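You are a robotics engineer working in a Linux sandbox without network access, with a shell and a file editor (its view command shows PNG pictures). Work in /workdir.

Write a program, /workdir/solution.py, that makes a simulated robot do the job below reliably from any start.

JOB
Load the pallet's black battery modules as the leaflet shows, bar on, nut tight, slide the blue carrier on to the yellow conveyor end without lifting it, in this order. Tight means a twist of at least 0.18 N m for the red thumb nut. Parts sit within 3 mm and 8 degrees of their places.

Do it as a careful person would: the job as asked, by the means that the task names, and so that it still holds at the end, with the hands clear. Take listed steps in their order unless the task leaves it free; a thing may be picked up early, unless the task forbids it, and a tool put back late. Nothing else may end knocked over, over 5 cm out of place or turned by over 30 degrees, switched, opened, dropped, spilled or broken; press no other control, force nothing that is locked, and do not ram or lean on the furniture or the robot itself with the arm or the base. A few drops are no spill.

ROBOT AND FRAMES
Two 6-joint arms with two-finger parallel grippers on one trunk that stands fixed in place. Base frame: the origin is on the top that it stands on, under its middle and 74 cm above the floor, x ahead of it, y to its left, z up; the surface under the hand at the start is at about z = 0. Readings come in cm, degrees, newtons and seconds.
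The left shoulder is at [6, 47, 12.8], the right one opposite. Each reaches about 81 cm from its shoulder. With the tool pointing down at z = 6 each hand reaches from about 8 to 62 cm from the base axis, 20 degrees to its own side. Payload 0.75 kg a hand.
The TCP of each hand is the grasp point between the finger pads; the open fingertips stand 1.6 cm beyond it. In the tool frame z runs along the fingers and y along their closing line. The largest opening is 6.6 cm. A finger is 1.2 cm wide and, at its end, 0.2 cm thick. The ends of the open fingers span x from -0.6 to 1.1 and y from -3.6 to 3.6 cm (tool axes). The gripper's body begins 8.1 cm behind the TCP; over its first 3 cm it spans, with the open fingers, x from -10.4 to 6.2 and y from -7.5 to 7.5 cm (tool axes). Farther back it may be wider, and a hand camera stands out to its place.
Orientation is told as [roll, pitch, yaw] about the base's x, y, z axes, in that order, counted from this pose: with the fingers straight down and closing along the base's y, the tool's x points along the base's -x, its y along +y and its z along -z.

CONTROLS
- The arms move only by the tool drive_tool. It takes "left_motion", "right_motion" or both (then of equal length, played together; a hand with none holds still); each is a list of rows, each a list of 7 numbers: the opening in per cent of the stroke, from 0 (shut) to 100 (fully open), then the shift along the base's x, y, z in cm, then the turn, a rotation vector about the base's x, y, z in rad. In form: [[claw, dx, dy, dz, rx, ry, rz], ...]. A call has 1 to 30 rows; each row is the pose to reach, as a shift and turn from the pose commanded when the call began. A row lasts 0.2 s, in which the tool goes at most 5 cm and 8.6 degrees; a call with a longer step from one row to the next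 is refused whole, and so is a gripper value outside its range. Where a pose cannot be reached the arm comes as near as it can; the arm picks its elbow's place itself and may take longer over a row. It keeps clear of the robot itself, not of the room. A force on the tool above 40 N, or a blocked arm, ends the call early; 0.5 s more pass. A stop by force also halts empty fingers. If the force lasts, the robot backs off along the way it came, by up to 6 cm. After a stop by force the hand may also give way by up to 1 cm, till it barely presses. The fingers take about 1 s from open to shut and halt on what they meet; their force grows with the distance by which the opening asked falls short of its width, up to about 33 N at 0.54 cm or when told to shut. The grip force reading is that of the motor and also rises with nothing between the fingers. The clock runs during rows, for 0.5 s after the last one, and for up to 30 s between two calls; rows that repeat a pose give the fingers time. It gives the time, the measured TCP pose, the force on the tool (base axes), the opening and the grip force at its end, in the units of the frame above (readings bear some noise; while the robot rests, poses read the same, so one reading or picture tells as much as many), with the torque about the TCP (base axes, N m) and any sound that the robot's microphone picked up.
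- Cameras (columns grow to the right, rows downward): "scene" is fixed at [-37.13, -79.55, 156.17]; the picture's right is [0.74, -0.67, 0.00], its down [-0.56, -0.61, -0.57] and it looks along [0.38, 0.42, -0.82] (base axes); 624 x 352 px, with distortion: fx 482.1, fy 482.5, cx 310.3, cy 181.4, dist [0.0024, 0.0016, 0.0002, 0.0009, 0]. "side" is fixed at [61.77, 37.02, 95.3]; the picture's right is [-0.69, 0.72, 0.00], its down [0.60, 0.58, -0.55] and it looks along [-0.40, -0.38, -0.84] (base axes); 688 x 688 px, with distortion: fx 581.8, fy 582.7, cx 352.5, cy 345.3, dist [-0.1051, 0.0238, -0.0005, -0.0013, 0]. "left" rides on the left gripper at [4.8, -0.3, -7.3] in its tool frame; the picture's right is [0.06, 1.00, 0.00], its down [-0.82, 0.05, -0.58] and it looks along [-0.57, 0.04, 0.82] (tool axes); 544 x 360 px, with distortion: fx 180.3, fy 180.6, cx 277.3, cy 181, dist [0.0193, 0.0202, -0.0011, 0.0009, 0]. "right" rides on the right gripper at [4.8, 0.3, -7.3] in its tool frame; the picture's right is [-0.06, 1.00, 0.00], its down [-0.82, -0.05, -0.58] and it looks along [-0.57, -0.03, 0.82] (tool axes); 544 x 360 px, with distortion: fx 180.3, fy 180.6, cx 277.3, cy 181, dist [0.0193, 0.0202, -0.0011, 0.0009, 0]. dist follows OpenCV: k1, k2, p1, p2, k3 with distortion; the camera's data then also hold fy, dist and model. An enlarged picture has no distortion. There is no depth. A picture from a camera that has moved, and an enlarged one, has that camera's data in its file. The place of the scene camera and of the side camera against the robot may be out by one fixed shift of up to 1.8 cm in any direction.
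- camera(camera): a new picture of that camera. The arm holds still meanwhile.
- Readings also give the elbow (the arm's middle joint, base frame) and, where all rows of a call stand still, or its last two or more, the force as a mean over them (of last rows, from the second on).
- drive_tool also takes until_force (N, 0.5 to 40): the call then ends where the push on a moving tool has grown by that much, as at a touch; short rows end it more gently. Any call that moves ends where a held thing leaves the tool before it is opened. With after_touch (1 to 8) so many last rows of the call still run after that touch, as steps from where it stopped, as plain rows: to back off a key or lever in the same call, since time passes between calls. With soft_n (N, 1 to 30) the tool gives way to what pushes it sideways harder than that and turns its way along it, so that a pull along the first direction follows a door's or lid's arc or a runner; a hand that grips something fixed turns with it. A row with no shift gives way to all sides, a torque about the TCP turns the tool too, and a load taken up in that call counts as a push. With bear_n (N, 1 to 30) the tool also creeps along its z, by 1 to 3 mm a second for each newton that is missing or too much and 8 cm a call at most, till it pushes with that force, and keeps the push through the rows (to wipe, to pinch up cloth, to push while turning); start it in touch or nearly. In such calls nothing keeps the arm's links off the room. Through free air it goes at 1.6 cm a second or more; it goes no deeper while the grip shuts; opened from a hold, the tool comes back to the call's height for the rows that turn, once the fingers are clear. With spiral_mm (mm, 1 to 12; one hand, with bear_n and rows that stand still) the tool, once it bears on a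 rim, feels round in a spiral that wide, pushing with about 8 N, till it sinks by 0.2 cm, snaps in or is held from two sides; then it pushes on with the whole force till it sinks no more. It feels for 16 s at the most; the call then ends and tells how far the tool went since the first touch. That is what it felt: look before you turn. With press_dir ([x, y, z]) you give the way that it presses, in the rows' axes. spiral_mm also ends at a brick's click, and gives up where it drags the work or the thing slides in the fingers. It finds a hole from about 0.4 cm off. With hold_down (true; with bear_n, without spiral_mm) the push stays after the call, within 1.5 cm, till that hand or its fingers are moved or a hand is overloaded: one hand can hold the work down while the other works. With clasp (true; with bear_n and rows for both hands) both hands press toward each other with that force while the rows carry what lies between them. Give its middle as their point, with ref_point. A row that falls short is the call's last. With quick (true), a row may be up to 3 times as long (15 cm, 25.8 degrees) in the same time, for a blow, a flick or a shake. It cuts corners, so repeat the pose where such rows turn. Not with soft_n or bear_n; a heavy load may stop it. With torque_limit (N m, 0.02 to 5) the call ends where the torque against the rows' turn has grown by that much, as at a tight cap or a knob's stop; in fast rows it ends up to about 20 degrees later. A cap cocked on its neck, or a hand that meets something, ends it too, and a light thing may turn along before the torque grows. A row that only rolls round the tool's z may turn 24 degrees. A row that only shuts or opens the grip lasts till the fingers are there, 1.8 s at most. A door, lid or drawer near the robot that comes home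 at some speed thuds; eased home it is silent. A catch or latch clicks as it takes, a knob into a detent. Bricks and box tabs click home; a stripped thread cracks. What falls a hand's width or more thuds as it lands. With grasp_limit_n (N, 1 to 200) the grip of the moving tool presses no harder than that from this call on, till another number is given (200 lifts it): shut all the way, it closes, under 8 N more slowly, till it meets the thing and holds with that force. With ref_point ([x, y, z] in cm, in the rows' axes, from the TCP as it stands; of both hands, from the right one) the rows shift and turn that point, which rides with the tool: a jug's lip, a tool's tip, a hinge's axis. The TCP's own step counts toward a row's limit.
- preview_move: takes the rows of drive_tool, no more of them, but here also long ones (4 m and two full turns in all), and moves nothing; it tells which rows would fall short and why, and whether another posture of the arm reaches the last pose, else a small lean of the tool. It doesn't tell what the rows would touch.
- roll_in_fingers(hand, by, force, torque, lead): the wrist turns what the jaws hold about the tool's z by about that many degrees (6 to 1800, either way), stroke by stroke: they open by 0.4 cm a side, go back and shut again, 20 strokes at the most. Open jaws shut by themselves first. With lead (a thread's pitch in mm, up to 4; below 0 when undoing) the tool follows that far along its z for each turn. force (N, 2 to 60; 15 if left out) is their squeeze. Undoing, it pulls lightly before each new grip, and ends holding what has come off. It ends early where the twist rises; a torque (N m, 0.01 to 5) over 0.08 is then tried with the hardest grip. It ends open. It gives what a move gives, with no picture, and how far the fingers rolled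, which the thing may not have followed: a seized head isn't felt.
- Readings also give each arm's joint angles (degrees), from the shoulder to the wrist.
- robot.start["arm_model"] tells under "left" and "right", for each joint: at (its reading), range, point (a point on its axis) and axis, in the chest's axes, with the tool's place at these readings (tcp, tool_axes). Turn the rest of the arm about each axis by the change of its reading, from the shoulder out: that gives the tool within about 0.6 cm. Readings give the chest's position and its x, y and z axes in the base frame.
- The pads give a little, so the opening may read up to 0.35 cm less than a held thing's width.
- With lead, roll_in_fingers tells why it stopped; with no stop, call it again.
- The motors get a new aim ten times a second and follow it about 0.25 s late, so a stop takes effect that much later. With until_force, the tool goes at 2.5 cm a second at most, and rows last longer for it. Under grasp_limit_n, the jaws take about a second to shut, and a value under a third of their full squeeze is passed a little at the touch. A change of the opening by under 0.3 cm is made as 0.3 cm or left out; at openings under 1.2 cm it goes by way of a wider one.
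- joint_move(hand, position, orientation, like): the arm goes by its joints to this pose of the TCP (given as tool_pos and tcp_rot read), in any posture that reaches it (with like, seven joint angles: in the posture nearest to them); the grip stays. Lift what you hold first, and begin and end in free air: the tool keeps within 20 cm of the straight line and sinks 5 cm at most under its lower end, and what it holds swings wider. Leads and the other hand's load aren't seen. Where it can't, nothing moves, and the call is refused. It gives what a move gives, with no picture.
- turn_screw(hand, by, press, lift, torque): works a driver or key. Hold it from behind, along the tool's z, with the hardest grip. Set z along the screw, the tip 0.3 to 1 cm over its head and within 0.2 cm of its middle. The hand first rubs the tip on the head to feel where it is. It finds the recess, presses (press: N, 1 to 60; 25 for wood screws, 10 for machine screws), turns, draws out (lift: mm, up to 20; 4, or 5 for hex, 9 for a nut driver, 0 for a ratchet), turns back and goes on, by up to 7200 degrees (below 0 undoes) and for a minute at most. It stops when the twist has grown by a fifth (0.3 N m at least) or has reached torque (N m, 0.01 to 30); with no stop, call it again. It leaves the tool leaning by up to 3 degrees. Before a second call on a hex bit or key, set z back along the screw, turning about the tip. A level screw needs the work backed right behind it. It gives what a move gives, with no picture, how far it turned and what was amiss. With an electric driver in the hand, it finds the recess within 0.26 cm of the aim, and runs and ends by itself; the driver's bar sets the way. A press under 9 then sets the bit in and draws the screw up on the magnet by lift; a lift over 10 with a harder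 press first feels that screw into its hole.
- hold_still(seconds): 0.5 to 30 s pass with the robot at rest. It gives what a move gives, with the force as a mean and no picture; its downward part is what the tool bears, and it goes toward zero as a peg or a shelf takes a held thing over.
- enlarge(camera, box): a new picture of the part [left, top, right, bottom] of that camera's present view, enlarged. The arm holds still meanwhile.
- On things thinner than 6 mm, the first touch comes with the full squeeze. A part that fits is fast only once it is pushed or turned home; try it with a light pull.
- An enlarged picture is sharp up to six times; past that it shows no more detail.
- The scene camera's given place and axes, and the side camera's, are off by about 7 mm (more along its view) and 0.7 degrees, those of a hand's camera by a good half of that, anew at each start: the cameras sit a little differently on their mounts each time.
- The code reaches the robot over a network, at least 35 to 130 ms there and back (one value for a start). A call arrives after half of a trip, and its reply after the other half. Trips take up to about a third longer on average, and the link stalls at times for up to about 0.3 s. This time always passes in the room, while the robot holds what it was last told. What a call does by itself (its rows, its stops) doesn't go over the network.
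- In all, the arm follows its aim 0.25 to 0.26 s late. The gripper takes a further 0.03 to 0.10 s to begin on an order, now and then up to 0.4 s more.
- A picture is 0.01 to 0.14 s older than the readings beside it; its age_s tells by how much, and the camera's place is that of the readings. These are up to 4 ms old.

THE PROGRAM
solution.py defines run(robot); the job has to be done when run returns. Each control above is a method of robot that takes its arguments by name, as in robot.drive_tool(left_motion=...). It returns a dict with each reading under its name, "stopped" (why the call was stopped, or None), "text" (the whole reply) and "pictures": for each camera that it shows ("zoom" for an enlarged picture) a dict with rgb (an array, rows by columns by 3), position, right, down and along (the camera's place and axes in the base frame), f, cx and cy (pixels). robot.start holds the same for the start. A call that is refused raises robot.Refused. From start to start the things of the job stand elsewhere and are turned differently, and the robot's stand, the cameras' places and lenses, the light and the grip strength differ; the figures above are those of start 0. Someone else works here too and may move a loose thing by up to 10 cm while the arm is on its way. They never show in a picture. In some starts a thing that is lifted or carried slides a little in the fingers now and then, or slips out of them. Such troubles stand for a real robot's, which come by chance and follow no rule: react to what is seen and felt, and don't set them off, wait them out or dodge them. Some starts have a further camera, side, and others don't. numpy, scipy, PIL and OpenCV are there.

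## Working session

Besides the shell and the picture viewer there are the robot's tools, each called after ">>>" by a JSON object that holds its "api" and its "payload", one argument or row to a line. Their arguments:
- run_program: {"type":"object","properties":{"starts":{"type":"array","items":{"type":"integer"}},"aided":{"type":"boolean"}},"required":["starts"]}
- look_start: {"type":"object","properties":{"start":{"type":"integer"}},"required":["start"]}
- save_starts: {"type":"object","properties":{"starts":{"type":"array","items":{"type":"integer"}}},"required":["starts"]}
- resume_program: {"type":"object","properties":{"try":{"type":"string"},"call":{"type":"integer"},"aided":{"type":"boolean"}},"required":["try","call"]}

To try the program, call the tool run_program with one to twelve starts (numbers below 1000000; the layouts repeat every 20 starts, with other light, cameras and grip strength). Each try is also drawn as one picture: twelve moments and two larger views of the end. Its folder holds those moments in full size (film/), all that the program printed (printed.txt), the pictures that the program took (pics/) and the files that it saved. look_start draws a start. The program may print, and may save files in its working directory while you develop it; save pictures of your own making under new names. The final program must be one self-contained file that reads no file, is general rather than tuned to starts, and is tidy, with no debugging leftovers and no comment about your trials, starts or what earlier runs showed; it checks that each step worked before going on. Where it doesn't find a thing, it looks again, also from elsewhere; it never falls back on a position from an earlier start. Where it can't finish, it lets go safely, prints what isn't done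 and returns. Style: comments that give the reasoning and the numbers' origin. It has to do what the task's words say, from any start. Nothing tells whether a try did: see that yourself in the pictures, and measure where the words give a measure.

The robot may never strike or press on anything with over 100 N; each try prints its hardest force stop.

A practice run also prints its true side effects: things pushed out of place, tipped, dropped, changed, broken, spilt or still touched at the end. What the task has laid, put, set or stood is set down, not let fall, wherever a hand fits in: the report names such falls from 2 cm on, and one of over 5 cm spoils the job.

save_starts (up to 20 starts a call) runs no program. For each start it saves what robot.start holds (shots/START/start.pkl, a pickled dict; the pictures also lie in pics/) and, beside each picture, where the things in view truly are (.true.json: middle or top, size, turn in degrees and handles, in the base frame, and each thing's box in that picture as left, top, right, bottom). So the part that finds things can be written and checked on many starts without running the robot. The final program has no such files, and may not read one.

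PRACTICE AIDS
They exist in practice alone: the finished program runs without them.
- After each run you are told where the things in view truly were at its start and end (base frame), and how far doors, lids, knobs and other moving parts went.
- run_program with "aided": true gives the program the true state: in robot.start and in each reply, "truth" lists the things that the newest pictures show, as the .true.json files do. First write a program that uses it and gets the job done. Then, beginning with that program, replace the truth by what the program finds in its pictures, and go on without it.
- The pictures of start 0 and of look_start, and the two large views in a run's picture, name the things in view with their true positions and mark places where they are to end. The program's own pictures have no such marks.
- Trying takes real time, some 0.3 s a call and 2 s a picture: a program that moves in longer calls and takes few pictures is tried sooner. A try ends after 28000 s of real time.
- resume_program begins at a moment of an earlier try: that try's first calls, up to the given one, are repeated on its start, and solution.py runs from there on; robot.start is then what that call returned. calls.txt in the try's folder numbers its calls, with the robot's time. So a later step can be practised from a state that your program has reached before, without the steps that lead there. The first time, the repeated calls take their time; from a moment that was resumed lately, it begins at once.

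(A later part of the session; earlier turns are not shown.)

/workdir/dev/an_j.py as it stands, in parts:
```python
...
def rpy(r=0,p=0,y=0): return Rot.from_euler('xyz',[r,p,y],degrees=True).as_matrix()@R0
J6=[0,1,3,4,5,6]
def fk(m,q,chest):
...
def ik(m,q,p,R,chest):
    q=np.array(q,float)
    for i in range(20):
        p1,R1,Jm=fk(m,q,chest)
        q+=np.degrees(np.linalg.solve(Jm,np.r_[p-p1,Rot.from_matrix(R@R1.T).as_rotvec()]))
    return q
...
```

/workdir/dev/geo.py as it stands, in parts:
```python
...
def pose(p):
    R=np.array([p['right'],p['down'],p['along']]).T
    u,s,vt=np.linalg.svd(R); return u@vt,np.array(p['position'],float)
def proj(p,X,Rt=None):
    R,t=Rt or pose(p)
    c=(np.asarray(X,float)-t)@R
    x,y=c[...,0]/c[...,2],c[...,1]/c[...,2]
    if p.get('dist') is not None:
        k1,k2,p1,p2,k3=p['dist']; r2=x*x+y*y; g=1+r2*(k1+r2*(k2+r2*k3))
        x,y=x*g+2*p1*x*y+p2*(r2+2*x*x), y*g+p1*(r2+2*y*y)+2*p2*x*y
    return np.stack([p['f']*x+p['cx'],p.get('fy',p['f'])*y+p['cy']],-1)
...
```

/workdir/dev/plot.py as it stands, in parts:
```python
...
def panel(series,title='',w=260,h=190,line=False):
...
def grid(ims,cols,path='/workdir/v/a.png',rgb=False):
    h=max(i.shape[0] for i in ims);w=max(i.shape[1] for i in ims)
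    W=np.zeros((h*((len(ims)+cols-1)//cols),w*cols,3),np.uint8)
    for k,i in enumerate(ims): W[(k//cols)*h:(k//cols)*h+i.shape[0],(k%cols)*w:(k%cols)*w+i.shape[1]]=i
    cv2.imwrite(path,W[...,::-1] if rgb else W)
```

View /workdir/v/a.png

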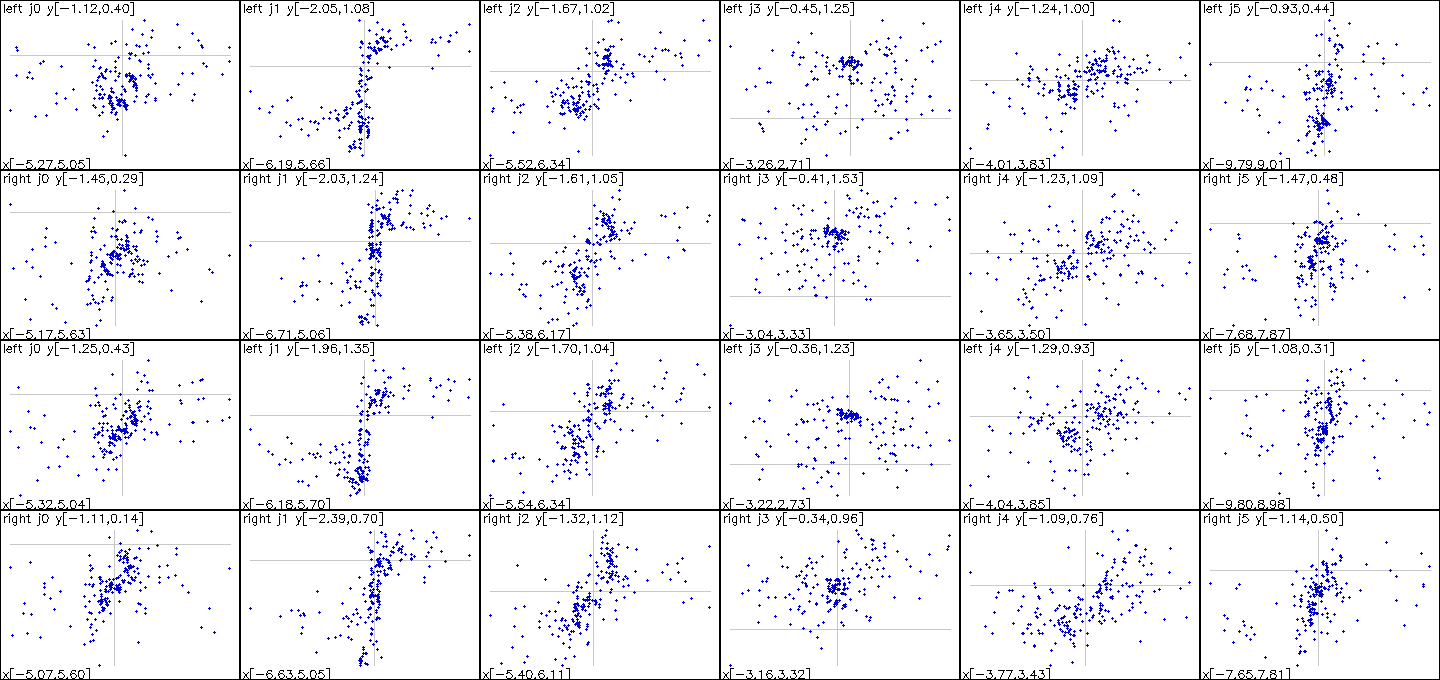

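```bash
cd /workdir; cat > dev/an_j2.py <<'E'
from an_j import *
ims=[]
for f in ('runs/005_start9/j.pkl','runs/005_start3/j.pkl'):
    am,out=pickle.load(open(f,'rb'))
    for side in('left','right'):
        m=am[side];Q=[];QC=[];JI=[];tags=[];F=[];P=[];PC=[]
        for o in out:
            if o['side']!=side: continue
            r=o['r'];q=np.array(r[side+'_joint angles'])[J6];ch=np.array(r['chest position'])
            p,R,Jm=fk(m,q,ch)
            qm=ik(m,q,np.array(r[side+'_tool_pos']),rpy(*r[side+'_tcp_rot']),ch)
            qc=ik(m,q,o['pc'],o['Rc'],ch)
            Ji=np.degrees(np.linalg.inv(Jm)); Ji[:,3:]=Ji[:,3:]@(o['Rc'])
            Q.append(qm);QC.append(qc);JI.append(Ji);tags.append(o['tag']);F.append(r[side+'_ft_force']+r[side+'_torque']);P.append(r[side+'_tool_pos']);PC.append(o['pc'])
            if 'out of reach' in r['text']: print('oor',len(Q))
        Q,QC,JI,F,P,PC=map(np.array,(Q,QC,JI,F,P,PC));D=QC-Q;dq=np.r_[np.zeros((1,6)),np.diff(Q,axis=0)]
        A=[];b=[]
        for i in range(1,len(Q)):
            for j in range(6):
                if abs(dq[i,j])>.4:
                    a=np.zeros(18);a[j]=np.sign(dq[i,j]);a[6+j]=1;a[12:]=-JI[i,j];A.append(a);b.append(D[i,j])
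        A=np.r_[A,np.eye(18)[12:15]*.1,np.eye(18)[15:]*5];b=np.r_[b,np.zeros(6)]
        x=np.linalg.lstsq(A,b,rcond=None)[0]
        print(side,'band',x[:6].round(2),'sag',x[6:12].round(2),'off',x[12:15].round(2),np.degrees(x[15:]).round(2),'res',np.std(A@x-b).round(3))
        D=D+JI@x[12:]
        for j in range(6): ims.append(panel([(np.sign(dq[:,j])*np.sqrt(abs(dq[:,j])),D[:,j])],f'{side} j{j}',240,170))
        if f.endswith('9/j.pkl') and side=='left':
            for i in list(range(0,4))+list(range(52,76)): print(tags[i],(PC[i]-[25,8,22]).round(1),(P[i]-[25,8,22]).round(2),dq[i].round(1),D[i].round(1),F[i][:3])
grid(ims,6)
E
python3 dev/an_j2.py
```

```text
left band [0.12 0.91 0.45 0.14 0.19 0.22] sag [ 0.07 -1.04 -0.09  0.   -0.23  0.45] off [-0.09  0.04  0.38] [ 0.25 -0.96 -0.39] res 0.167
go [0. 0. 0.] [-0.04  0.2   0.04] [0. 0. 0. 0. 0. 0.] [ 0.3 -0.3 -0.2 -0.2 -0.3  0.6] [-2.3  4.9 -2.4]
stay [0. 0. 0.] [-0.06  0.17  0.04] [ 0.   0.  -0.1  0.   0.   0. ] [ 0.2 -0.4 -0.1 -0.2 -0.3  0.6] [-2.1  5.6 -1.4]
stay [0. 0. 0.] [-0.05  0.15  0.05] [-0.  -0.   0.   0.  -0.1 -0. ] [ 0.2 -0.3 -0.1 -0.3 -0.3  0.6] [-2.3  4.7 -2.1]
stay [0. 0. 0.] [-0.07  0.13  0.06] [ 0.  0. -0.  0.  0.  0.] [ 0.2 -0.4 -0.1 -0.3 -0.3  0.6] [-2.3  4.  -2. ]
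ax2 [0.  0.  0.3] [-0.06 -0.29 -1.18] [-0.1 -0.1  0.   0.1  0.1 -0. ] [-0.1 -2.4 -0.1 -0.1 -0.1  0.2] [ 0.7 -2.6 -1.3]
ax2 [0.  0.  0.6] [-0.12 -0.17 -1.02] [ 0.  -0.  -0.2 -0.   0.6  0. ] [-0.1 -2.3 -0.5 -0.  -0.   0.2] [-1.5  0.4 -2.5]
ax2 [0.  0.  0.9] [-0.13 -0.17 -0.72] [ 0.   0.  -0.6 -0.   0.6  0. ] [-0.2 -2.3 -0.6 -0.  -0.   0.2] [-0.3  0.3 -3.3]
ax2 [0.  0.  1.2] [-0.1  -0.19 -0.35] [-0.  -0.1 -0.6 -0.   0.5 -0. ] [-0.1 -2.1 -0.6 -0.   0.1  0.2] [ 0.7 -0.2 -2.9]
ax2 [0.  0.  1.5] [-0.11 -0.18  0.09] [ 0.  -0.1 -0.7 -0.   0.7  0. ] [-0.2 -2.  -0.5  0.   0.   0.1] [ 0.8  0.4 -2. ]
ax2 [0.  0.  1.8] [-0.1  -0.17  0.48] [-0.  -0.  -0.7  0.   0.7 -0. ] [-0.1 -1.9 -0.5 -0.   0.   0.2] [-1.   1.  -2.4]
ax2 [0.  0.  2.1] [-0.1  -0.22  1.03] [ 0.  -0.  -1.   0.   0.7  0. ] [-0.1 -1.8 -0.2 -0.1 -0.1  0.2] [-0.9  1.8 -2.9]
ax2 [0.  0.  1.8] [-0.07 -0.27  1.05] [ 0.   0.  -0.1 -0.  -0.1  0. ] [-0.2 -1.9  0.6 -0.  -0.6  0.1] [ 1.6 -4.   1.6]
ax2 [0.  0.  1.5] [-0.06 -0.27  0.67] [-0.  -0.1  0.8  0.  -0.8 -0. ] [-0.1 -1.9  0.4 -0.  -0.5  0.2] [ 2.1 -5.   1.9]
ax2 [0.  0.  1.2] [-0.03 -0.25  0.28] [-0.  -0.   0.8 -0.  -0.7 -0. ] [-0.1 -2.   0.4  0.  -0.4  0.2] [ 1.4 -5.8  2.5]
ax2 [0.  0.  0.9] [-0.04 -0.26 -0.06] [ 0.  -0.   0.7  0.  -0.7  0. ] [-0.1 -2.   0.3  0.  -0.4  0.2] [ 2.3 -5.4  1.9]
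ax2 [0.  0.  0.6] [-0.03 -0.28 -0.45] [-0.   0.   0.7  0.1 -0.7 -0. ] [-0.1 -2.1  0.3 -0.  -0.3  0.2] [ 1.2 -5.2  2. ]
ax2 [0.  0.  0.3] [-0.05 -0.29 -0.73] [ 0.   0.   0.5 -0.  -0.4  0.1] [-0.1 -2.2  0.4 -0.  -0.5  0.2] [ 2.3 -4.9  1.4]
ax2 [0. 0. 0.] [-0.03 -0.26 -1.01] [-0.  -0.1  0.6 -0.  -0.6 -0. ] [-0.1 -2.1  0.5 -0.  -0.5  0.2] [ 2.5 -5.3  2.3]
ax2 [ 0.   0.  -0.3] [-0.04 -0.25 -1.38] [ 0.  -0.1  0.8  0.  -0.7  0. ] [-0.1 -2.1  0.3 -0.  -0.3  0.2] [ 1.6 -4.6  1.5]
ax2 [ 0.   0.  -0.6] [-0.04 -0.27 -1.64] [ 0.  -0.1  0.6 -0.  -0.7  0. ] [-0.1 -2.1  0.3  0.  -0.3  0.2] [ 3.  -5.6  2.7]
ax2 [ 0.   0.  -0.9] [-0.05 -0.21 -1.97] [-0.   0.   0.6  0.  -0.4 -0. ] [-0.1 -2.1  0.4  0.  -0.5  0.2] [ 2.  -6.2  2.3]
ax2 [ 0.   0.  -1.2] [-0.05 -0.18 -2.31] [-0.  -0.1  0.7 -0.  -0.7 -0. ] [-0.1 -2.1  0.2  0.  -0.4  0.2] [ 3.1 -5.3  2.6]
ax2 [ 0.   0.  -1.5] [-0.05 -0.23 -2.52] [ 0.   0.   0.3  0.  -0.5 -0.1] [-0.1 -2.2  0.5 -0.  -0.5  0.3] [ 2.9 -5.4  1.7]
ax2 [ 0.   0.  -1.2] [-0.05 -0.16 -2.5 ] [-0.  -0.1  0.1 -0.   0.1  0.1] [-0.1 -2.1 -0.2  0.   0.   0.2] [ 0.3 -1.6 -0.9]
ax2 [ 0.   0.  -0.9] [-0.09 -0.11 -2.22] [-0.  -0.  -0.5  0.   0.6 -0. ] [-0.1 -2.  -0.3 -0.  -0.1  0.2] [ 0.2  0.  -3. ]
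ax2 [ 0.   0.  -0.6] [-0.09 -0.09 -2.08] [ 0.   0.  -0.3 -0.   0.4  0. ] [-0.1 -2.  -0.6  0.   0.2  0.2] [-0.6  0.5 -2.7]
ax2 [ 0.   0.  -0.3] [-0.1  -0.07 -1.67] [-0.  -0.1 -0.6  0.   0.6 -0. ] [-0.1 -1.9 -0.6 -0.   0.1  0.2] [-0.9  0.5 -2.2]
ax2 [0. 0. 0.] [-0.07 -0.09 -1.3 ] [-0.  -0.  -0.7 -0.   0.6 -0. ] [-0.1 -1.8 -0.6  0.   0.1  0.2] [-0.5  0.9 -0.8]
right band [0.14 0.96 0.5  0.15 0.18 0.17] sag [ 0.15 -1.   -0.37  0.09 -0.03  0.21] off [-0.24  0.06  0.52] [-0.14 -1.21 -0.02] res 0.196
left band [0.18 0.89 0.5  0.14 0.2  0.13] sag [ 0.12 -0.95 -0.48  0.02  0.13  0.94] off [-0.19 -0.02  0.51] [ 0.21 -0.84 -0.76] res 0.232
right band [0.12 0.88 0.47 0.13 0.23 0.24] sag [ 0.04 -0.78 -0.7   0.08  0.09 -1.61] off [-0.05  0.15  0.36] [-0.03 -0.6  -1.71] res 0.257
```

View /workdir/v/a.png

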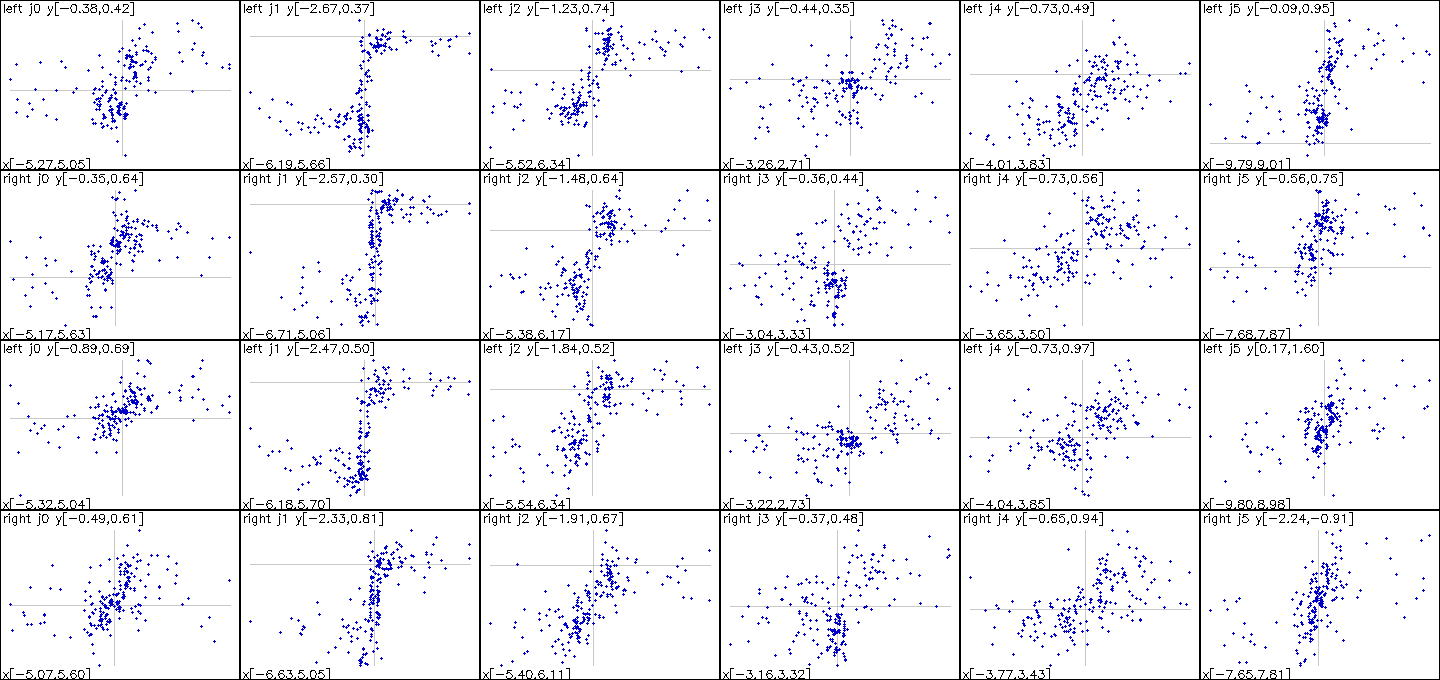

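```bash
cd /workdir; cat > dev/ba.py <<'E'
from geo import *
from scipy.optimize import least_squares
from scipy import ndimage
from plot import grid
def circ(c,r,n=48,a0=0,a1=2*np.pi):
    a=np.linspace(a0,a1,n,endpoint=False)
    u=np.c_[np.cos(a),np.sin(a),0*a]
    return np.array(c)+r*u,u
def search(img,uv,n,w,pol):
    s=np.arange(-w-1,w+1.01,.5)
    P=(uv[:,None]+s[None,:,None]*n[:,None]).astype(np.float32)
    v=cv2.remap(img,P[...,0],P[...,1],cv2.INTER_LINEAR)
    g=(v[:,2:]-v[:,:-2]); g=np.where(pol[:,None]==0,abs(g),g*pol[:,None]); s=s[1:-1]
    k=np.argmax(g[:,1:-1]*np.exp(-.5*(s[1:-1]/(w))**2),1)+1;i=np.arange(len(k))
    a,b,c=g[i,k-1],g[i,k],g[i,k+1]
    ok=(b>=a)&(b>=c)&(b>0)&(uv[:,0]>w+2)&(uv[:,1]>w+2)&(uv[:,0]<img.shape[1]-w-3)&(uv[:,1]<img.shape[0]-w-3)
    return s[k]+.25*(a-c)/np.minimum(a-2*b+c,-1e-9),b*ok
def app(Rt,x): return Rot.from_rotvec(x[:3]).as_matrix()@Rt[0],Rt[1]+x[3:6]
def rings(g,C):
    py,rx,ri,ro,zt=g;P=[];N=[];pol=[]
    for i in(-1,1):
        for j in(-1.5,-.5,.5,1.5):
            for r,s in((ri,1),(ro,-1)):
                p,u=circ([C[0]+i*rx,C[1]+j*py,zt],r);P.append(p);N.append(u);pol+=[s]*len(p)
    return np.vstack(P),np.vstack(N),np.array(pol)
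def normals(p,P,N,Rt):
    T=np.cross(N,[0,0,1.]);uv=proj(p,P,Rt);t=proj(p,P+.01*T,Rt)-uv;n=np.c_[-t[:,1],t[:,0]];n/=np.linalg.norm(n,axis=1)[:,None]
    n*=np.sign(((proj(p,P+.01*N,Rt)-uv)*n).sum(1))[:,None];return uv,n
def coarse(p,P,Rt,W=30):
    g=p['rgb'].astype(np.float32).sum(2); rid=cv2.GaussianBlur(g,(0,0),p['f']/180)-cv2.GaussianBlur(g,(0,0),p['f']/60)
    rgb=p['rgb'].astype(np.float32); rid=np.clip(rid,-30,30)*(rgb[...,2]>1.3*rgb[...,0])
    best=(-1e9,)
    for rz in np.radians(np.arange(-6,6.1,2)):
      for a in np.radians(np.arange(-7,7.1,.7)):
        for b in np.radians(np.arange(-7,7.1,.7)):
            R=Rot.from_rotvec([0,0,rz]).as_matrix()@Rt[0]@Rot.from_rotvec([a,b,0]).as_matrix()
            uv=proj(p,P,(R,Rt[1])).astype(np.float32)
            sc=cv2.remap(rid,uv[None,:,0],uv[None,:,1],cv2.INTER_LINEAR).sum()
            if sc>best[0]:best=(sc,R)
    return best[1],Rt[1]
def fit(p,g,C,Rt):
    img=cv2.GaussianBlur(p['rgb'].astype(np.float32).sum(2),(0,0),.6);rgb=p['rgb'].astype(np.float32);blue=cv2.erode(((rgb[...,2]>1.25*rgb[...,0])&(rgb[...,2]>60)).astype(np.uint8),np.ones((3,3)))
    P,N,pol=rings(g,C)
    for w in(5,4,3,2,2,1.5,1.5):
        uv,n=normals(p,P,N,Rt);d,s=search(img,uv,n,w,pol);e=uv+d[:,None]*n
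        ok=(s>4)&(cv2.remap(blue,e[None,:,0].astype('f'),e[None,:,1].astype('f'),cv2.INTER_NEAREST)[0]>0)
        r=least_squares(lambda x:((proj(p,P[ok],app(Rt,x))-e[ok])*n[ok]).sum(1),np.zeros(6),loss='soft_l1',f_scale=.4,x_scale=[.05]*3+[1]*3)
        Rt=app(Rt,r.x)
    return Rt,ok,e,n,np.median(abs(r.fun))
if __name__=='__main__':
    L=pickle.load(open('runs/004_start9/log.pkl','rb'));C=(27.5,-.2);g=np.array([6.7,4.1,2.5,2.82,6.4]);ims=[];obs=[]
    for l in L:
        if l['tag'] not in('car','high'):continue
        p=l['pic'];Rt0=pose(p)
        P=rings([g[0],g[1],2.66,2.66,g[4]],C)[0][::4]
        Rt=coarse(p,P,Rt0);Rt,ok,e,n,res=fit(p,g,C,Rt);obs.append((p,Rt,ok,e,n))
        sd=l['side'];tcp=np.array(l['read'][sd+'_tool_pos']);dR=Rt[0]@Rt0[0].T
        print(sd,tcp,l['read'][sd+'_tcp_rot'],'rot',Rot.from_matrix(dR).as_rotvec(degrees=True).round(2),'cam',(Rt[1]-Rt0[1]).round(2),'tcp',(Rt[1]+dR@(tcp-Rt0[1])-tcp).round(2),ok.sum(),res.round(2))
        im=cv2.resize(p['rgb'],None,fx=2,fy=2,interpolation=cv2.INTER_CUBIC)
        for u in proj(p,rings(g,C)[0],Rt): cv2.circle(im,tuple((u*2+.5).round().astype(int)),0,(255,0,0))
        ims.append(im[:400,150:900])
    grid([ims[i] for i in(2,4,11,13)],2,rgb=True)
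    def f(x):
        gg=np.r_[x[:4],g[4]];gg[0]=g[0];P=rings(gg,C)[0]
        return np.concatenate([((proj(p,P[ok],app(Rt,x[4+6*i:]))-e[ok])*n[ok]).sum(1) for i,(p,Rt,ok,e,n) in enumerate(obs)])
    r=least_squares(f,np.r_[g[:4],np.zeros(6*len(obs))],loss='soft_l1',f_scale=.4,x_scale='jac');print(r.x[:4])
E
python3 dev/ba.py
```

```text
left [24.84 20.23 30.02] [0.3, -0.2, -0.2] rot [ 3.11 -2.62 -1.47] cam [ 0.48  0.57 -1.15] tcp [ 0.82  0.83 -0.9 ] 461 0.36
left [22.6   0.49 27.92] [0.2, -0.6, 0.0] rot [-6.32  1.47 -0.87] cam [2.66 0.21 0.21] tcp [ 2.47 -0.67  0.11] 150 0.42
left [22.39 -0.32 20.94] [-0.4, 0.0, 0.2] rot [ 5.5  -6.21  4.94] cam [ 0.13 -0.79 -0.29] tcp [0.82 0.31 0.33] 134 0.51
left [22.65  8.01 21.34] [-0.5, 0.0, 0.1] rot [ 2.79 -4.   -1.93] cam [ 0.06  0.32 -1.6 ] tcp [ 0.56  0.5  -1.24] 414 0.41
left [27.63  7.71 21.25] [0.1, -0.3, -90.2] rot [ 1.93 -2.47 -2.01] cam [ 0.76 -0.71 -1.2 ] tcp [ 0.91 -0.47 -1.35] 526 0.4
left [27.5  11.87 25.75] [-0.2, 0.7, -90.0] rot [ 2.36 -2.45 -1.72] cam [ 0.74 -0.77 -1.01] tcp [ 0.92 -0.48 -1.19] 552 0.37
left [24.41  4.78 24.35] [0.0, -0.7, -44.9] rot [-5.06 -7.5   3.01] cam [ 0.22  2.47 -0.65] tcp [1.29 2.08 0.19] 125 0.48
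left [24.52 -0.36 23.98] [0.1, 0.1, 29.8] rot [-3.27 -8.78 -4.96] cam [-1.13  0.24  0.27] tcp [ 0.14 -0.55  0.84] 119 0.49
left [24.42 -0.12 24.04] [0.9, 17.9, 9.8] rot [3.97 0.83 4.22] cam [2.83 0.14 0.17] tcp [2.63 0.87 0.22] 128 0.44
right [ 24.78 -20.23  30.13] [-0.3, -0.5, 0.1] rot [-2.53 -0.63  1.44] cam [ 1.02 -0.36 -0.83] tcp [ 1.11 -0.56 -0.76] 357 0.4
right [22.51 -0.21 27.81] [0.5, -0.1, -0.1] rot [-2.02 -2.56  0.76] cam [ 0.   -0.2  -1.08] tcp [ 0.33 -0.39 -0.84] 413 0.45
right [22.41 -0.12 20.95] [0.1, -0.2, -0.1] rot [-3.67 -2.37 -4.32] cam [-0.75  0.81 -0.07] tcp [-0.51 -0.03  0.18] 138 0.35
right [22.48 -8.25 21.05] [0.4, -0.1, 0.0] rot [-2.46 -1.17  1.95] cam [ 0.95 -0.25 -0.98] tcp [ 1.11 -0.4  -0.86] 312 0.4
right [27.63 -8.16 21.03] [-0.1, -0.2, 90.4] rot [-2.49 -0.82  1.95] cam [ 0.28  0.29 -0.68] tcp [ 0.23 -0.02 -0.87] 395 0.41
right [ 27.46 -12.22  25.83] [0.2, 0.5, 89.9] rot [-1.93 -2.18  1.37] cam [-0.46  0.01 -0.71] tcp [-0.28 -0.23 -0.85] 435 0.47
right [24.42 -5.05 24.34] [-0.2, -0.6, 45.1] rot [-2.9  -2.24  1.58] cam [ 0.19  0.44 -0.79] tcp [ 0.39  0.18 -0.8 ] 372 0.43
right [24.57 -0.23 23.57] [-0.5, -0.3, -30.2] rot [-1.74 -2.69  1.5 ] cam [ 0.16 -0.66 -0.94] tcp [ 0.57 -0.77 -0.65] 349 0.39
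right [24.32 -0.03 24.14] [0.7, 21.1, -5.3] rot [-5.   20.26  0.99] cam [ 7.29  1.52 -0.15] tcp [ 4.2   0.76 -0.2 ] 125 0.5
[3.17957964e+03 4.07178289e+00 2.48891345e+00 2.86373962e+00]
```

View /workdir/v/a.png

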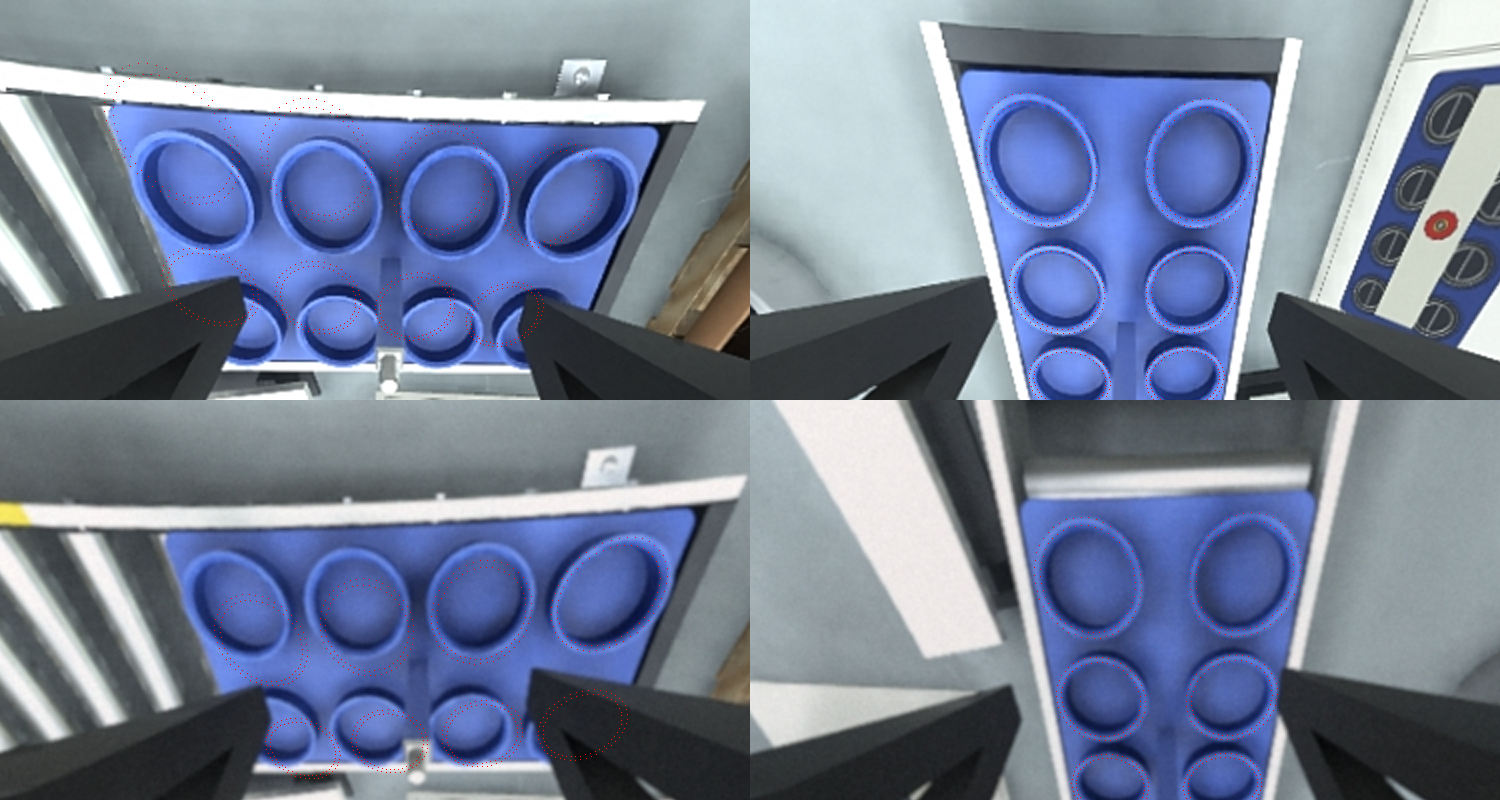

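```bash
cd /workdir; cat > dev/mv.py <<'E'
import numpy as np, pickle, cv2
from scipy.spatial.transform import Rotation
DOWN=np.diag([-1.,1.,-1.])
def rot(v): return cv2.Rodrigues(np.asarray(v,float))[0]
def rotvec(R): return Rotation.from_matrix(R).as_rotvec()
def rpy(r=0,p=0,y=0): return Rotation.from_euler('xyz',[r,p,y],degrees=True).as_matrix()@DOWN
def frame(R=np.eye(3),p=(0,0,0)):
    T=np.eye(4);T[:3,:3]=R;T[:3,3]=p;return T
def gap(A,B): return np.r_[B[:3,3]-A[:3,3],rotvec(B[:3,:3]@A[:3,:3].T)]
def shifted(T,d): return frame(rot(d[3:])@T[:3,:3],T[:3,3]+d[:3])
JOINTS=[0,1,3,4,5,6]
BAND=np.radians([.13,.9,.48,.14,.2,.18])
LOG=[]
class Arm:
    def __init__(s,robot,side):
        s.robot,s.side=robot,side;s.claw=100
        m=robot.start['arm_model'][side];ch=np.array(robot.start['chest position'])
        s.at=np.radians(m['at'])[JOINTS];s.rng=np.radians(m['range'])[JOINTS]
        s.pt=np.array(m['point'])[JOINTS]+ch;a=np.array(m['axis'])[JOINTS];s.ax=a/np.linalg.norm(a,axis=1)[:,None]
        s.home=frame(Rotation.from_matrix(np.array(m['tool_axes']).T).as_matrix(),np.array(m['tcp'])+ch)
        s.lag=np.zeros(6);s.read(robot.start)
    def fk(s,q,jac=False):
        T=np.eye(4);A=[];P=[]
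        for a,p,d in zip(s.ax,s.pt,q-s.at):
            A.append(T[:3,:3]@a);P.append(T[:3,:3]@p+T[:3,3]);R=rot(a*d);T=T@frame(R,p-R@p)
        T=T@s.home
        if not jac: return T
        A,P=np.array(A),np.array(P)
        return T,np.c_[np.cross(A,T[:3,3]-P),A].T
    def ik(s,T,q):
        q=q.copy();W=np.array([1,1,1,20,20,20.])
        for i in range(40):
            F,J=s.fk(q,True);e=gap(F,T)*W;J=J*W[:,None]
            if np.linalg.norm(e)<1e-3:break
            d=np.linalg.solve(J.T@J+np.eye(6)*(.05+.5*np.linalg.norm(e)),J.T@e)
            q=np.clip(q+d,s.rng[:,0],s.rng[:,1])
        return q,np.linalg.norm(e)
    def read(s,r):
        s.r=r;s.T=frame(rpy(*r[s.side+'_tcp_rot']),r[s.side+'_tool_pos'])
        s.q=s.ik(s.T,np.radians(r[s.side+'_joint angles'])[JOINTS])[0]
    def move(s,T,step=3.5,claw=None,hold=1,comp=True,**kw):
        if claw is not None:s.claw=claw
        d=gap(s.T,T);n=int(np.ceil(max(np.linalg.norm(d[:3])/step,np.degrees(np.linalg.norm(d[3:]))/6.5,1e-3)));n=min(n,29)
        q,lag=s.q,s.lag;C0=s.fk(q+lag);rows=[]
        for k in range(1,n+1):
            q1,e=s.ik(shifted(s.T,d*k/n),q)
            if comp: lag=np.clip(lag+10*(q1-q),-BAND,BAND)
            q=q1;rows.append([float(s.claw)]+[float(x) for x in gap(C0,s.fk(q+lag))])
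        q0,l0=s.q,s.lag
        s.read(s.robot.drive_tool(**{s.side+'_motion':rows+[rows[-1]]*hold},**kw))
        s.lag=np.clip(q+lag-s.q,-BAND,BAND) if np.abs(q-q0).max()<.05 else lag
        if s.r['stopped']:print('STOP',s.r['stopped'])
        e=gap(T,s.T);return np.r_[e[:3],np.degrees(e[3:])]
    def go(s,p,R,n=1,**kw):
        es=[s.move(frame(R,p),**kw) for i in range(n)]
        ERR.append((s.side,es))
    def shot(s,tag,box=None,cam=None):
        cam=cam or s.side
        r=s.robot.camera(camera=cam) if box is None else s.robot.enlarge(camera=cam,box=list(box))
        pic=r['pictures'][cam if box is None else 'zoom']
        LOG.append(dict(tag=tag,side=s.side,cam=cam,zoom=box,pic=pic,q=s.q,lag=s.lag,T=s.T,read={k:v for k,v in s.r.items() if k not in('pictures',)},truth=r.get('truth')))
        return pic
ERR=[]
def dump(robot): pickle.dump(dict(log=LOG,err=ERR,start={k:v for k,v in robot.start.items() if k!='pictures'}),open('log.pkl','wb'))
E
cat > dev/e3.py <<'E'
def run(robot):
    rng=np.random.default_rng(1)
    th=robot.start['truth']; th=th['things'] if isinstance(th,dict) else th
    get=lambda n:[np.array(t['centre']) for t in th if n in t['name']]
    C=get('carrier')[0]*[1,1,0];B=get('bar')[0]*[1,1,0];N=get('nut')[0]*[1,1,0];M=np.mean(get('module'),0)*[1,1,0]
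    Z2=(141,0,413,180)
    L,R=Arm(robot,'left'),Arm(robot,'right')
    for A,sg in((L,1),(R,-1)):
        A.read(L.r)
        A.go([24,sg*20,28],rpy())
        k=0
        while k<16:
            yaw=rng.uniform(-110,20)*sg; f=np.array([np.cos(np.radians(yaw)),np.sin(np.radians(yaw)),0])
            p=C-f*rng.uniform(0,9)+[rng.uniform(-4,4),sg*rng.uniform(-3,10),rng.uniform(21,28)]
            Rm=rpy(rng.uniform(-12,12),rng.uniform(-15,15),yaw)
            q,e=A.ik(frame(Rm,p),A.q)
            if e>.01 or q[2]<np.radians(22) or q[4]>np.radians(122): continue
            k+=1
            A.go(p,Rm,n=3 if k<6 else 1); A.shot('car')
            if k%5==0: A.shot('carz',Z2)
        # play: the same pose reached from either side
        p=C+[-2,sg*8,22];Rm=rpy(0,0,-60*sg)
        for d,w in(((3,0,0),0),((-3,0,0),0),((0,0,3),8),((0,3,0),-8)):
            A.go(p+d,rpy(0,0,-60*sg+w));A.go(p,Rm,n=2);A.shot('play',Z2)
        # the post from close by
        for yaw in(-30*sg,-90*sg):
            A.go(C+[0,0,21],rpy(0,0,yaw));A.shot('post',(187,60,367,180));A.shot('post')
        if A is L:
            A.go([24,20,26],rpy())
            A.go(M+[-3,0,21],rpy());A.shot('pal',Z2);A.shot('pal')
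            A.go(M+[-4.4,3.4,17],rpy());A.shot('pal',Z2)
            A.go([22,60,24],rpy(0,0,0));A.go([30,66,15],rpy(0,0,0))
        else:
            A.go(B+[0,-1,24],rpy(0,0,90));A.go(B+[0,0,12],rpy(0,0,90));A.shot('bar',Z2);A.shot('bar')
            A.go(N+[0,0,12],rpy(0,0,20));A.shot('nut',(217,80,337,160));A.shot('nut')
            A.go([34,-66,20],rpy(0,0,0))
        for c in(100,60,20):
            A.move(A.T,claw=c,hold=5);A.shot('fing');A.shot('fingz',(177,110,377,240))
        A.move(A.T,claw=100,hold=5)
    dump(robot)
E
cat dev/mv.py dev/e3.py > solution.py
```

```text
(no output)
```

>>> {"api": "run_program", "payload": {
  "starts": [29],
  "aided": true
}}

```text
start 29: the program ran to its end; ended at 183 s after 172 calls; force stops 0; side effects: none; picture: runs/006_start29/film.png
truly, at the start (base frame, cm): compact battery module middle [34.7, 47.2, 8.3], turned -110.0 degrees; compact battery module middle [34.4, 40.4, 8.3], turned -61.0 degrees; compact battery module middle [33.8, 33.7, 8.3], turned -129.0 degrees; compact battery module middle [33.4, 26.9, 8.3], turned -96.0 degrees; compact battery module middle [25.7, 47.6, 8.3], turned -79.0 degrees; compact battery module middle [25.3, 40.9, 8.3], turned -88.0 degrees; compact battery module middle [25.1, 34.1, 8.3], turned -110.0 degrees; compact battery module middle [24.8, 27.2, 8.3], turned -120.0 degrees; hold-down bar middle [41.8, -18.4, 5.5], turned -80.0 degrees; red thumb nut middle [44.6, -34.7, 5.7], turned -80.0 degrees; blue carrier middle [27.5, -0.2, 10.4], turned -90.0 degrees; shallow cardboard tray middle [29.7, 37.2, 5.0], turned -93.0 degrees; quarter pallet middle [29.7, 37.2, 1.8], turned -93.0 degrees; conveyor roller middle [27.5, -44.6,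 3.0], turned to 0.0 degrees (shut 0.0, open 360.0); conveyor roller middle [27.5, -39.5, 3.0], turned to 0.0 degrees (shut 0.0, open 360.0); conveyor roller middle [27.5, -34.5, 3.0], turned to 0.0 degrees (shut 0.0, open 360.0)
truly, at the end (base frame, cm): compact battery module middle [34.7, 47.2, 8.3], turned -110.0 degrees; compact battery module middle [34.4, 40.4, 8.3], turned -61.0 degrees; compact battery module middle [33.8, 33.7, 8.3], turned -129.0 degrees; compact battery module middle [33.4, 26.9, 8.3], turned -96.0 degrees; compact battery module middle [25.7, 47.6, 8.3], turned -79.0 degrees; compact battery module middle [25.3, 40.9, 8.3], turned -88.0 degrees; compact battery module middle [25.1, 34.1, 8.3], turned -110.0 degrees; compact battery module middle [24.8, 27.2, 8.3], turned -120.0 degrees; hold-down bar middle [41.8, -18.4, 5.5], turned -80.0 degrees; red thumb nut middle [44.6, -34.7, 5.7], turned -80.0 degrees; blue carrier middle [27.5, -0.2, 10.4], turned -90.0 degrees; conveyor roller middle [27.5, -44.6, 3.0], turned to 0.0 degrees (shut 0.0, open 360.0); shallow cardboard tray middle [29.7, 37.2, 5.0], turned -93.0 degrees; quarter pallet middle [29.7, 37.2, 1.8], turned -93.0 degrees; conveyor roller middle [27.5, -39.5, 3.0], turned to 0.0 degrees (shut 0.0, open 360.0); conveyor roller middle [27.5, -34.5, 3.0], turned to 0.0 degrees (shut 0.0, open 360.0)
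truly, parts that move: conveyor roller turns from 0 (shut) to 360 (open) degrees: 0 at the start, 0 to 0 on the way, 0 at the end; conveyor roller turns from 0 (shut) to 360 (open) degrees: 0 at the start, 0 to 0 on the way, 0 at the end; conveyor roller turns from 0 (shut) to 360 (open) degrees: 0 at the start, 0 to 0 on the way, 0 at the end; conveyor roller turns from 0 (shut) to 360 (open) degrees: 0 at the start, 0 to 0 on the way, 0 at the end; conveyor roller turns from 0 (shut) to 360 (open) degrees: 0 at the start, 0 to 0 on the way, 0 at the end; conveyor roller turns from 0 (shut) to 360 (open) degrees: 0 at the start, 0 to 0 on the way, 0 at the end; conveyor roller turns from 0 (shut) to 360 (open) degrees: -0 at the start, -0 to -0 on the way, -0 at the end; conveyor roller turns from 0 (shut) to 360 (open) degrees: -0 at the start, -0 to -0 on the way, -0 at the end
```

```bash
cd /workdir; ls runs; python3 -c "
import pickle,glob,numpy as np
np.set_printoptions(suppress=True,linewidth=200,precision=2)
d=pickle.load(open(glob.glob('runs/*_start29/log.pkl')[0],'rb'))
for k in range(3):
    E=np.array([e[1][k] for e in d['err'] if len(e[1])>k]);print(k,len(E),'rms',np.sqrt((E**2).mean(0)),'med',np.median(abs(E),0))
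print([(i,l['tag']) for i,l in enumerate(d['log']) if l['tag']!='car'])
"
```

```text
002_start1
003_start9
004_start9
005_start3
005_start9
006_start29
0 63 rms [0.12 0.14 0.32 0.84 0.93 0.37] med [0.08 0.08 0.23 0.5  0.4  0.2 ]
1 18 rms [0.06 0.07 0.27 0.37 0.17 0.25] med [0.04 0.03 0.1  0.14 0.09 0.2 ]
2 10 rms [0.05 0.03 0.14 0.22 0.16 0.24] med [0.04 0.03 0.09 0.2  0.13 0.23]
[(5, 'carz'), (11, 'carz'), (17, 'carz'), (19, 'play'), (20, 'play'), (21, 'play'), (22, 'play'), (23, 'post'), (24, 'post'), (25, 'post'), (26, 'post'), (27, 'pal'), (28, 'pal'), (29, 'pal'), (30, 'fing'), (31, 'fingz'), (32, 'fing'), (33, 'fingz'), (34, 'fing'), (35, 'fingz'), (41, 'carz'), (47, 'carz'), (53, 'carz'), (55, 'play'), (56, 'play'), (57, 'play'), (58, 'play'), (59, 'post'), (60, 'post'), (61, 'post'), (62, 'post'), (63, 'bar'), (64, 'bar'), (65, 'nut'), (66, 'nut'), (67, 'fing'), (68, 'fingz'), (69, 'fing'), (70, 'fingz'), (71, 'fing'), (72, 'fingz')]
```

```bash
cd /workdir; python3 -c "
import sys; sys.path.insert(0,'dev')
from plot import *
import pickle
L=pickle.load(open('runs/006_start29/log.pkl','rb'))['log']
grid([L[i]['pic']['rgb'] for i in (19,23,25,27,29,31,63,65,68)],3,rgb=True)
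print({k:v for k,v in L[19]['pic'].items() if k!='rgb'},L[19]['pic']['rgb'].shape)
print({k:v for k,v in L[18]['pic'].items() if k!='rgb'})
"
```

```text
{'position': array([22.91, 11.74, 29.48]), 'right': array([ 0.8361,  0.5486, -0.0029]), 'down': array([ 0.4494, -0.6816,  0.5774]), 'along': array([ 0.3148, -0.4841, -0.8165]), 'f': 366.5, 'cx': 273.0, 'cy': 356.9, 'age_s': 0.032} (358, 544, 3)
{'position': array([17.47,  5.49, 34.77]), 'right': array([0.1028, 0.9905, 0.0915]), 'down': array([ 0.796 , -0.137 ,  0.5895]), 'along': array([ 0.5965,  0.0123, -0.8025]), 'f': 180.3, 'cx': 277.3, 'cy': 181.0, 'fy': 180.6, 'dist': array([ 0.0193,  0.0202, -0.0011,  0.0009,  0.    ]), 'model': 'radial', 'age_s': 0.037}
```

View /workdir/v/a.png

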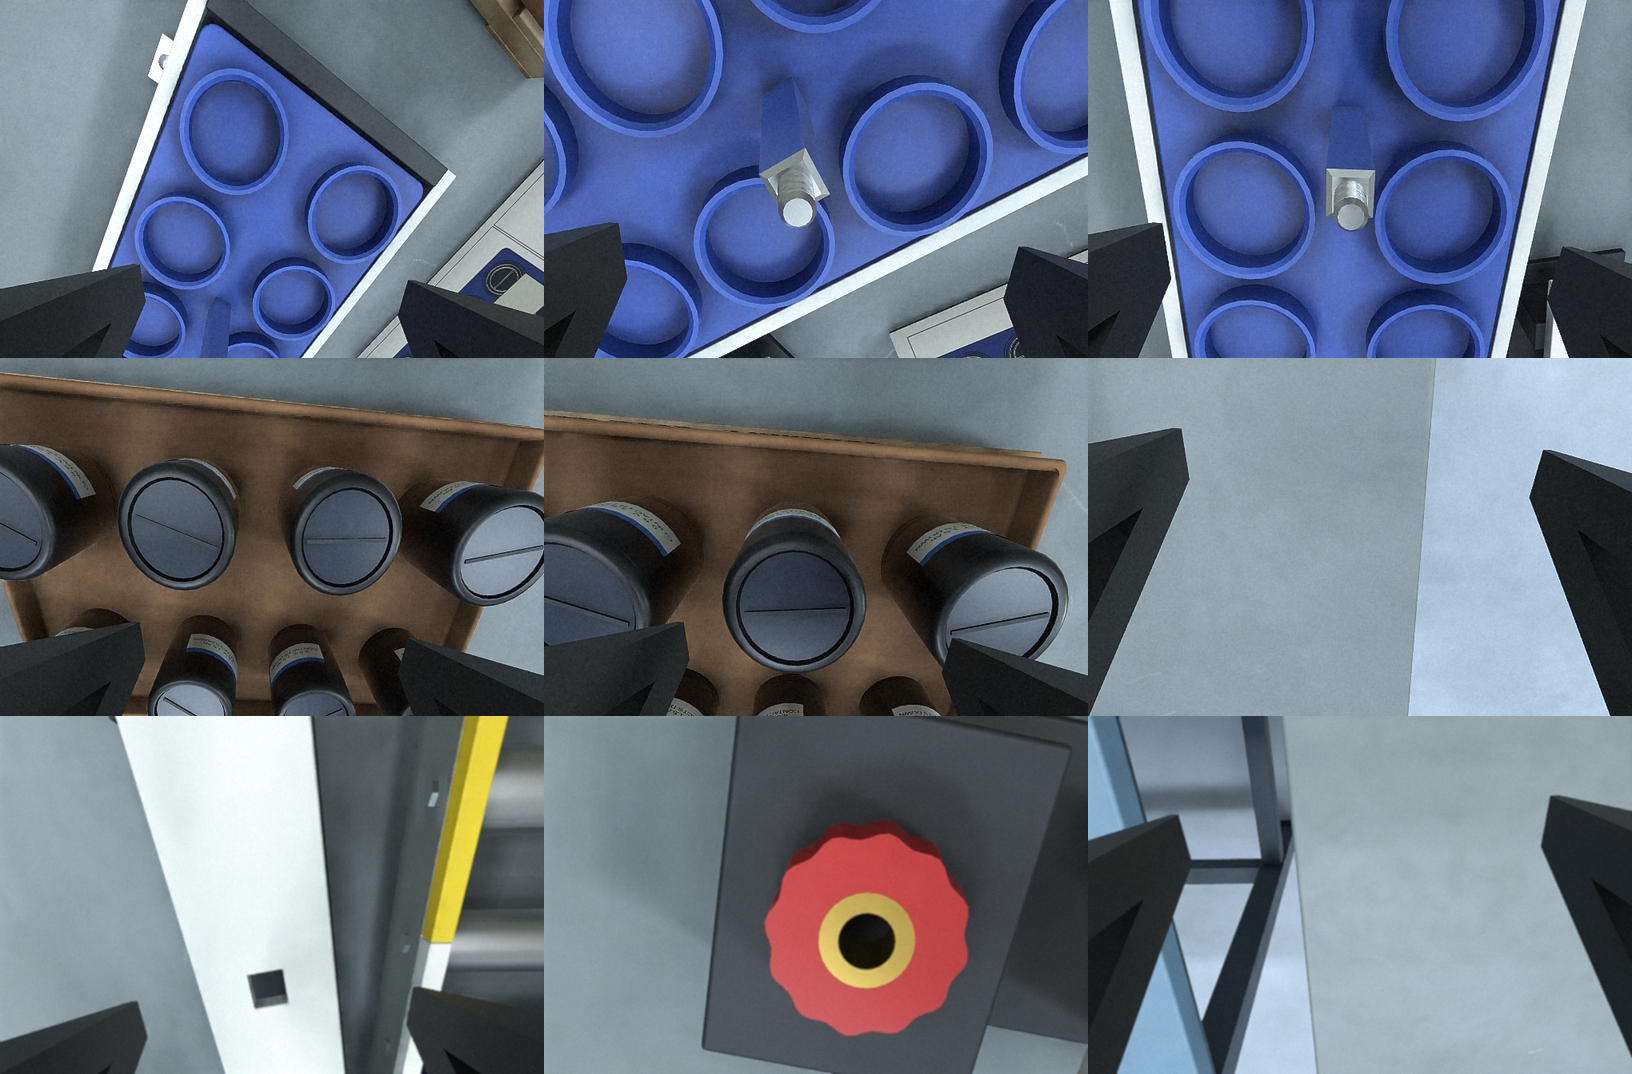

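```bash
cd /workdir; python3 -c "
import sys; sys.path.insert(0,'dev')
from plot import *
import pickle
L=pickle.load(open('runs/006_start29/log.pkl','rb'))['log']
def c(i,x,y,w=190,s=3): return cv2.resize(L[i]['pic']['rgb'][y:y+w,x:x+w],None,fx=s,fy=s,interpolation=cv2.INTER_CUBIC)
grid([c(23,280,60),c(23,150,60),c(29,160,130),c(29,354,130)],2,rgb=True)
"
```

```text
(no output)
```

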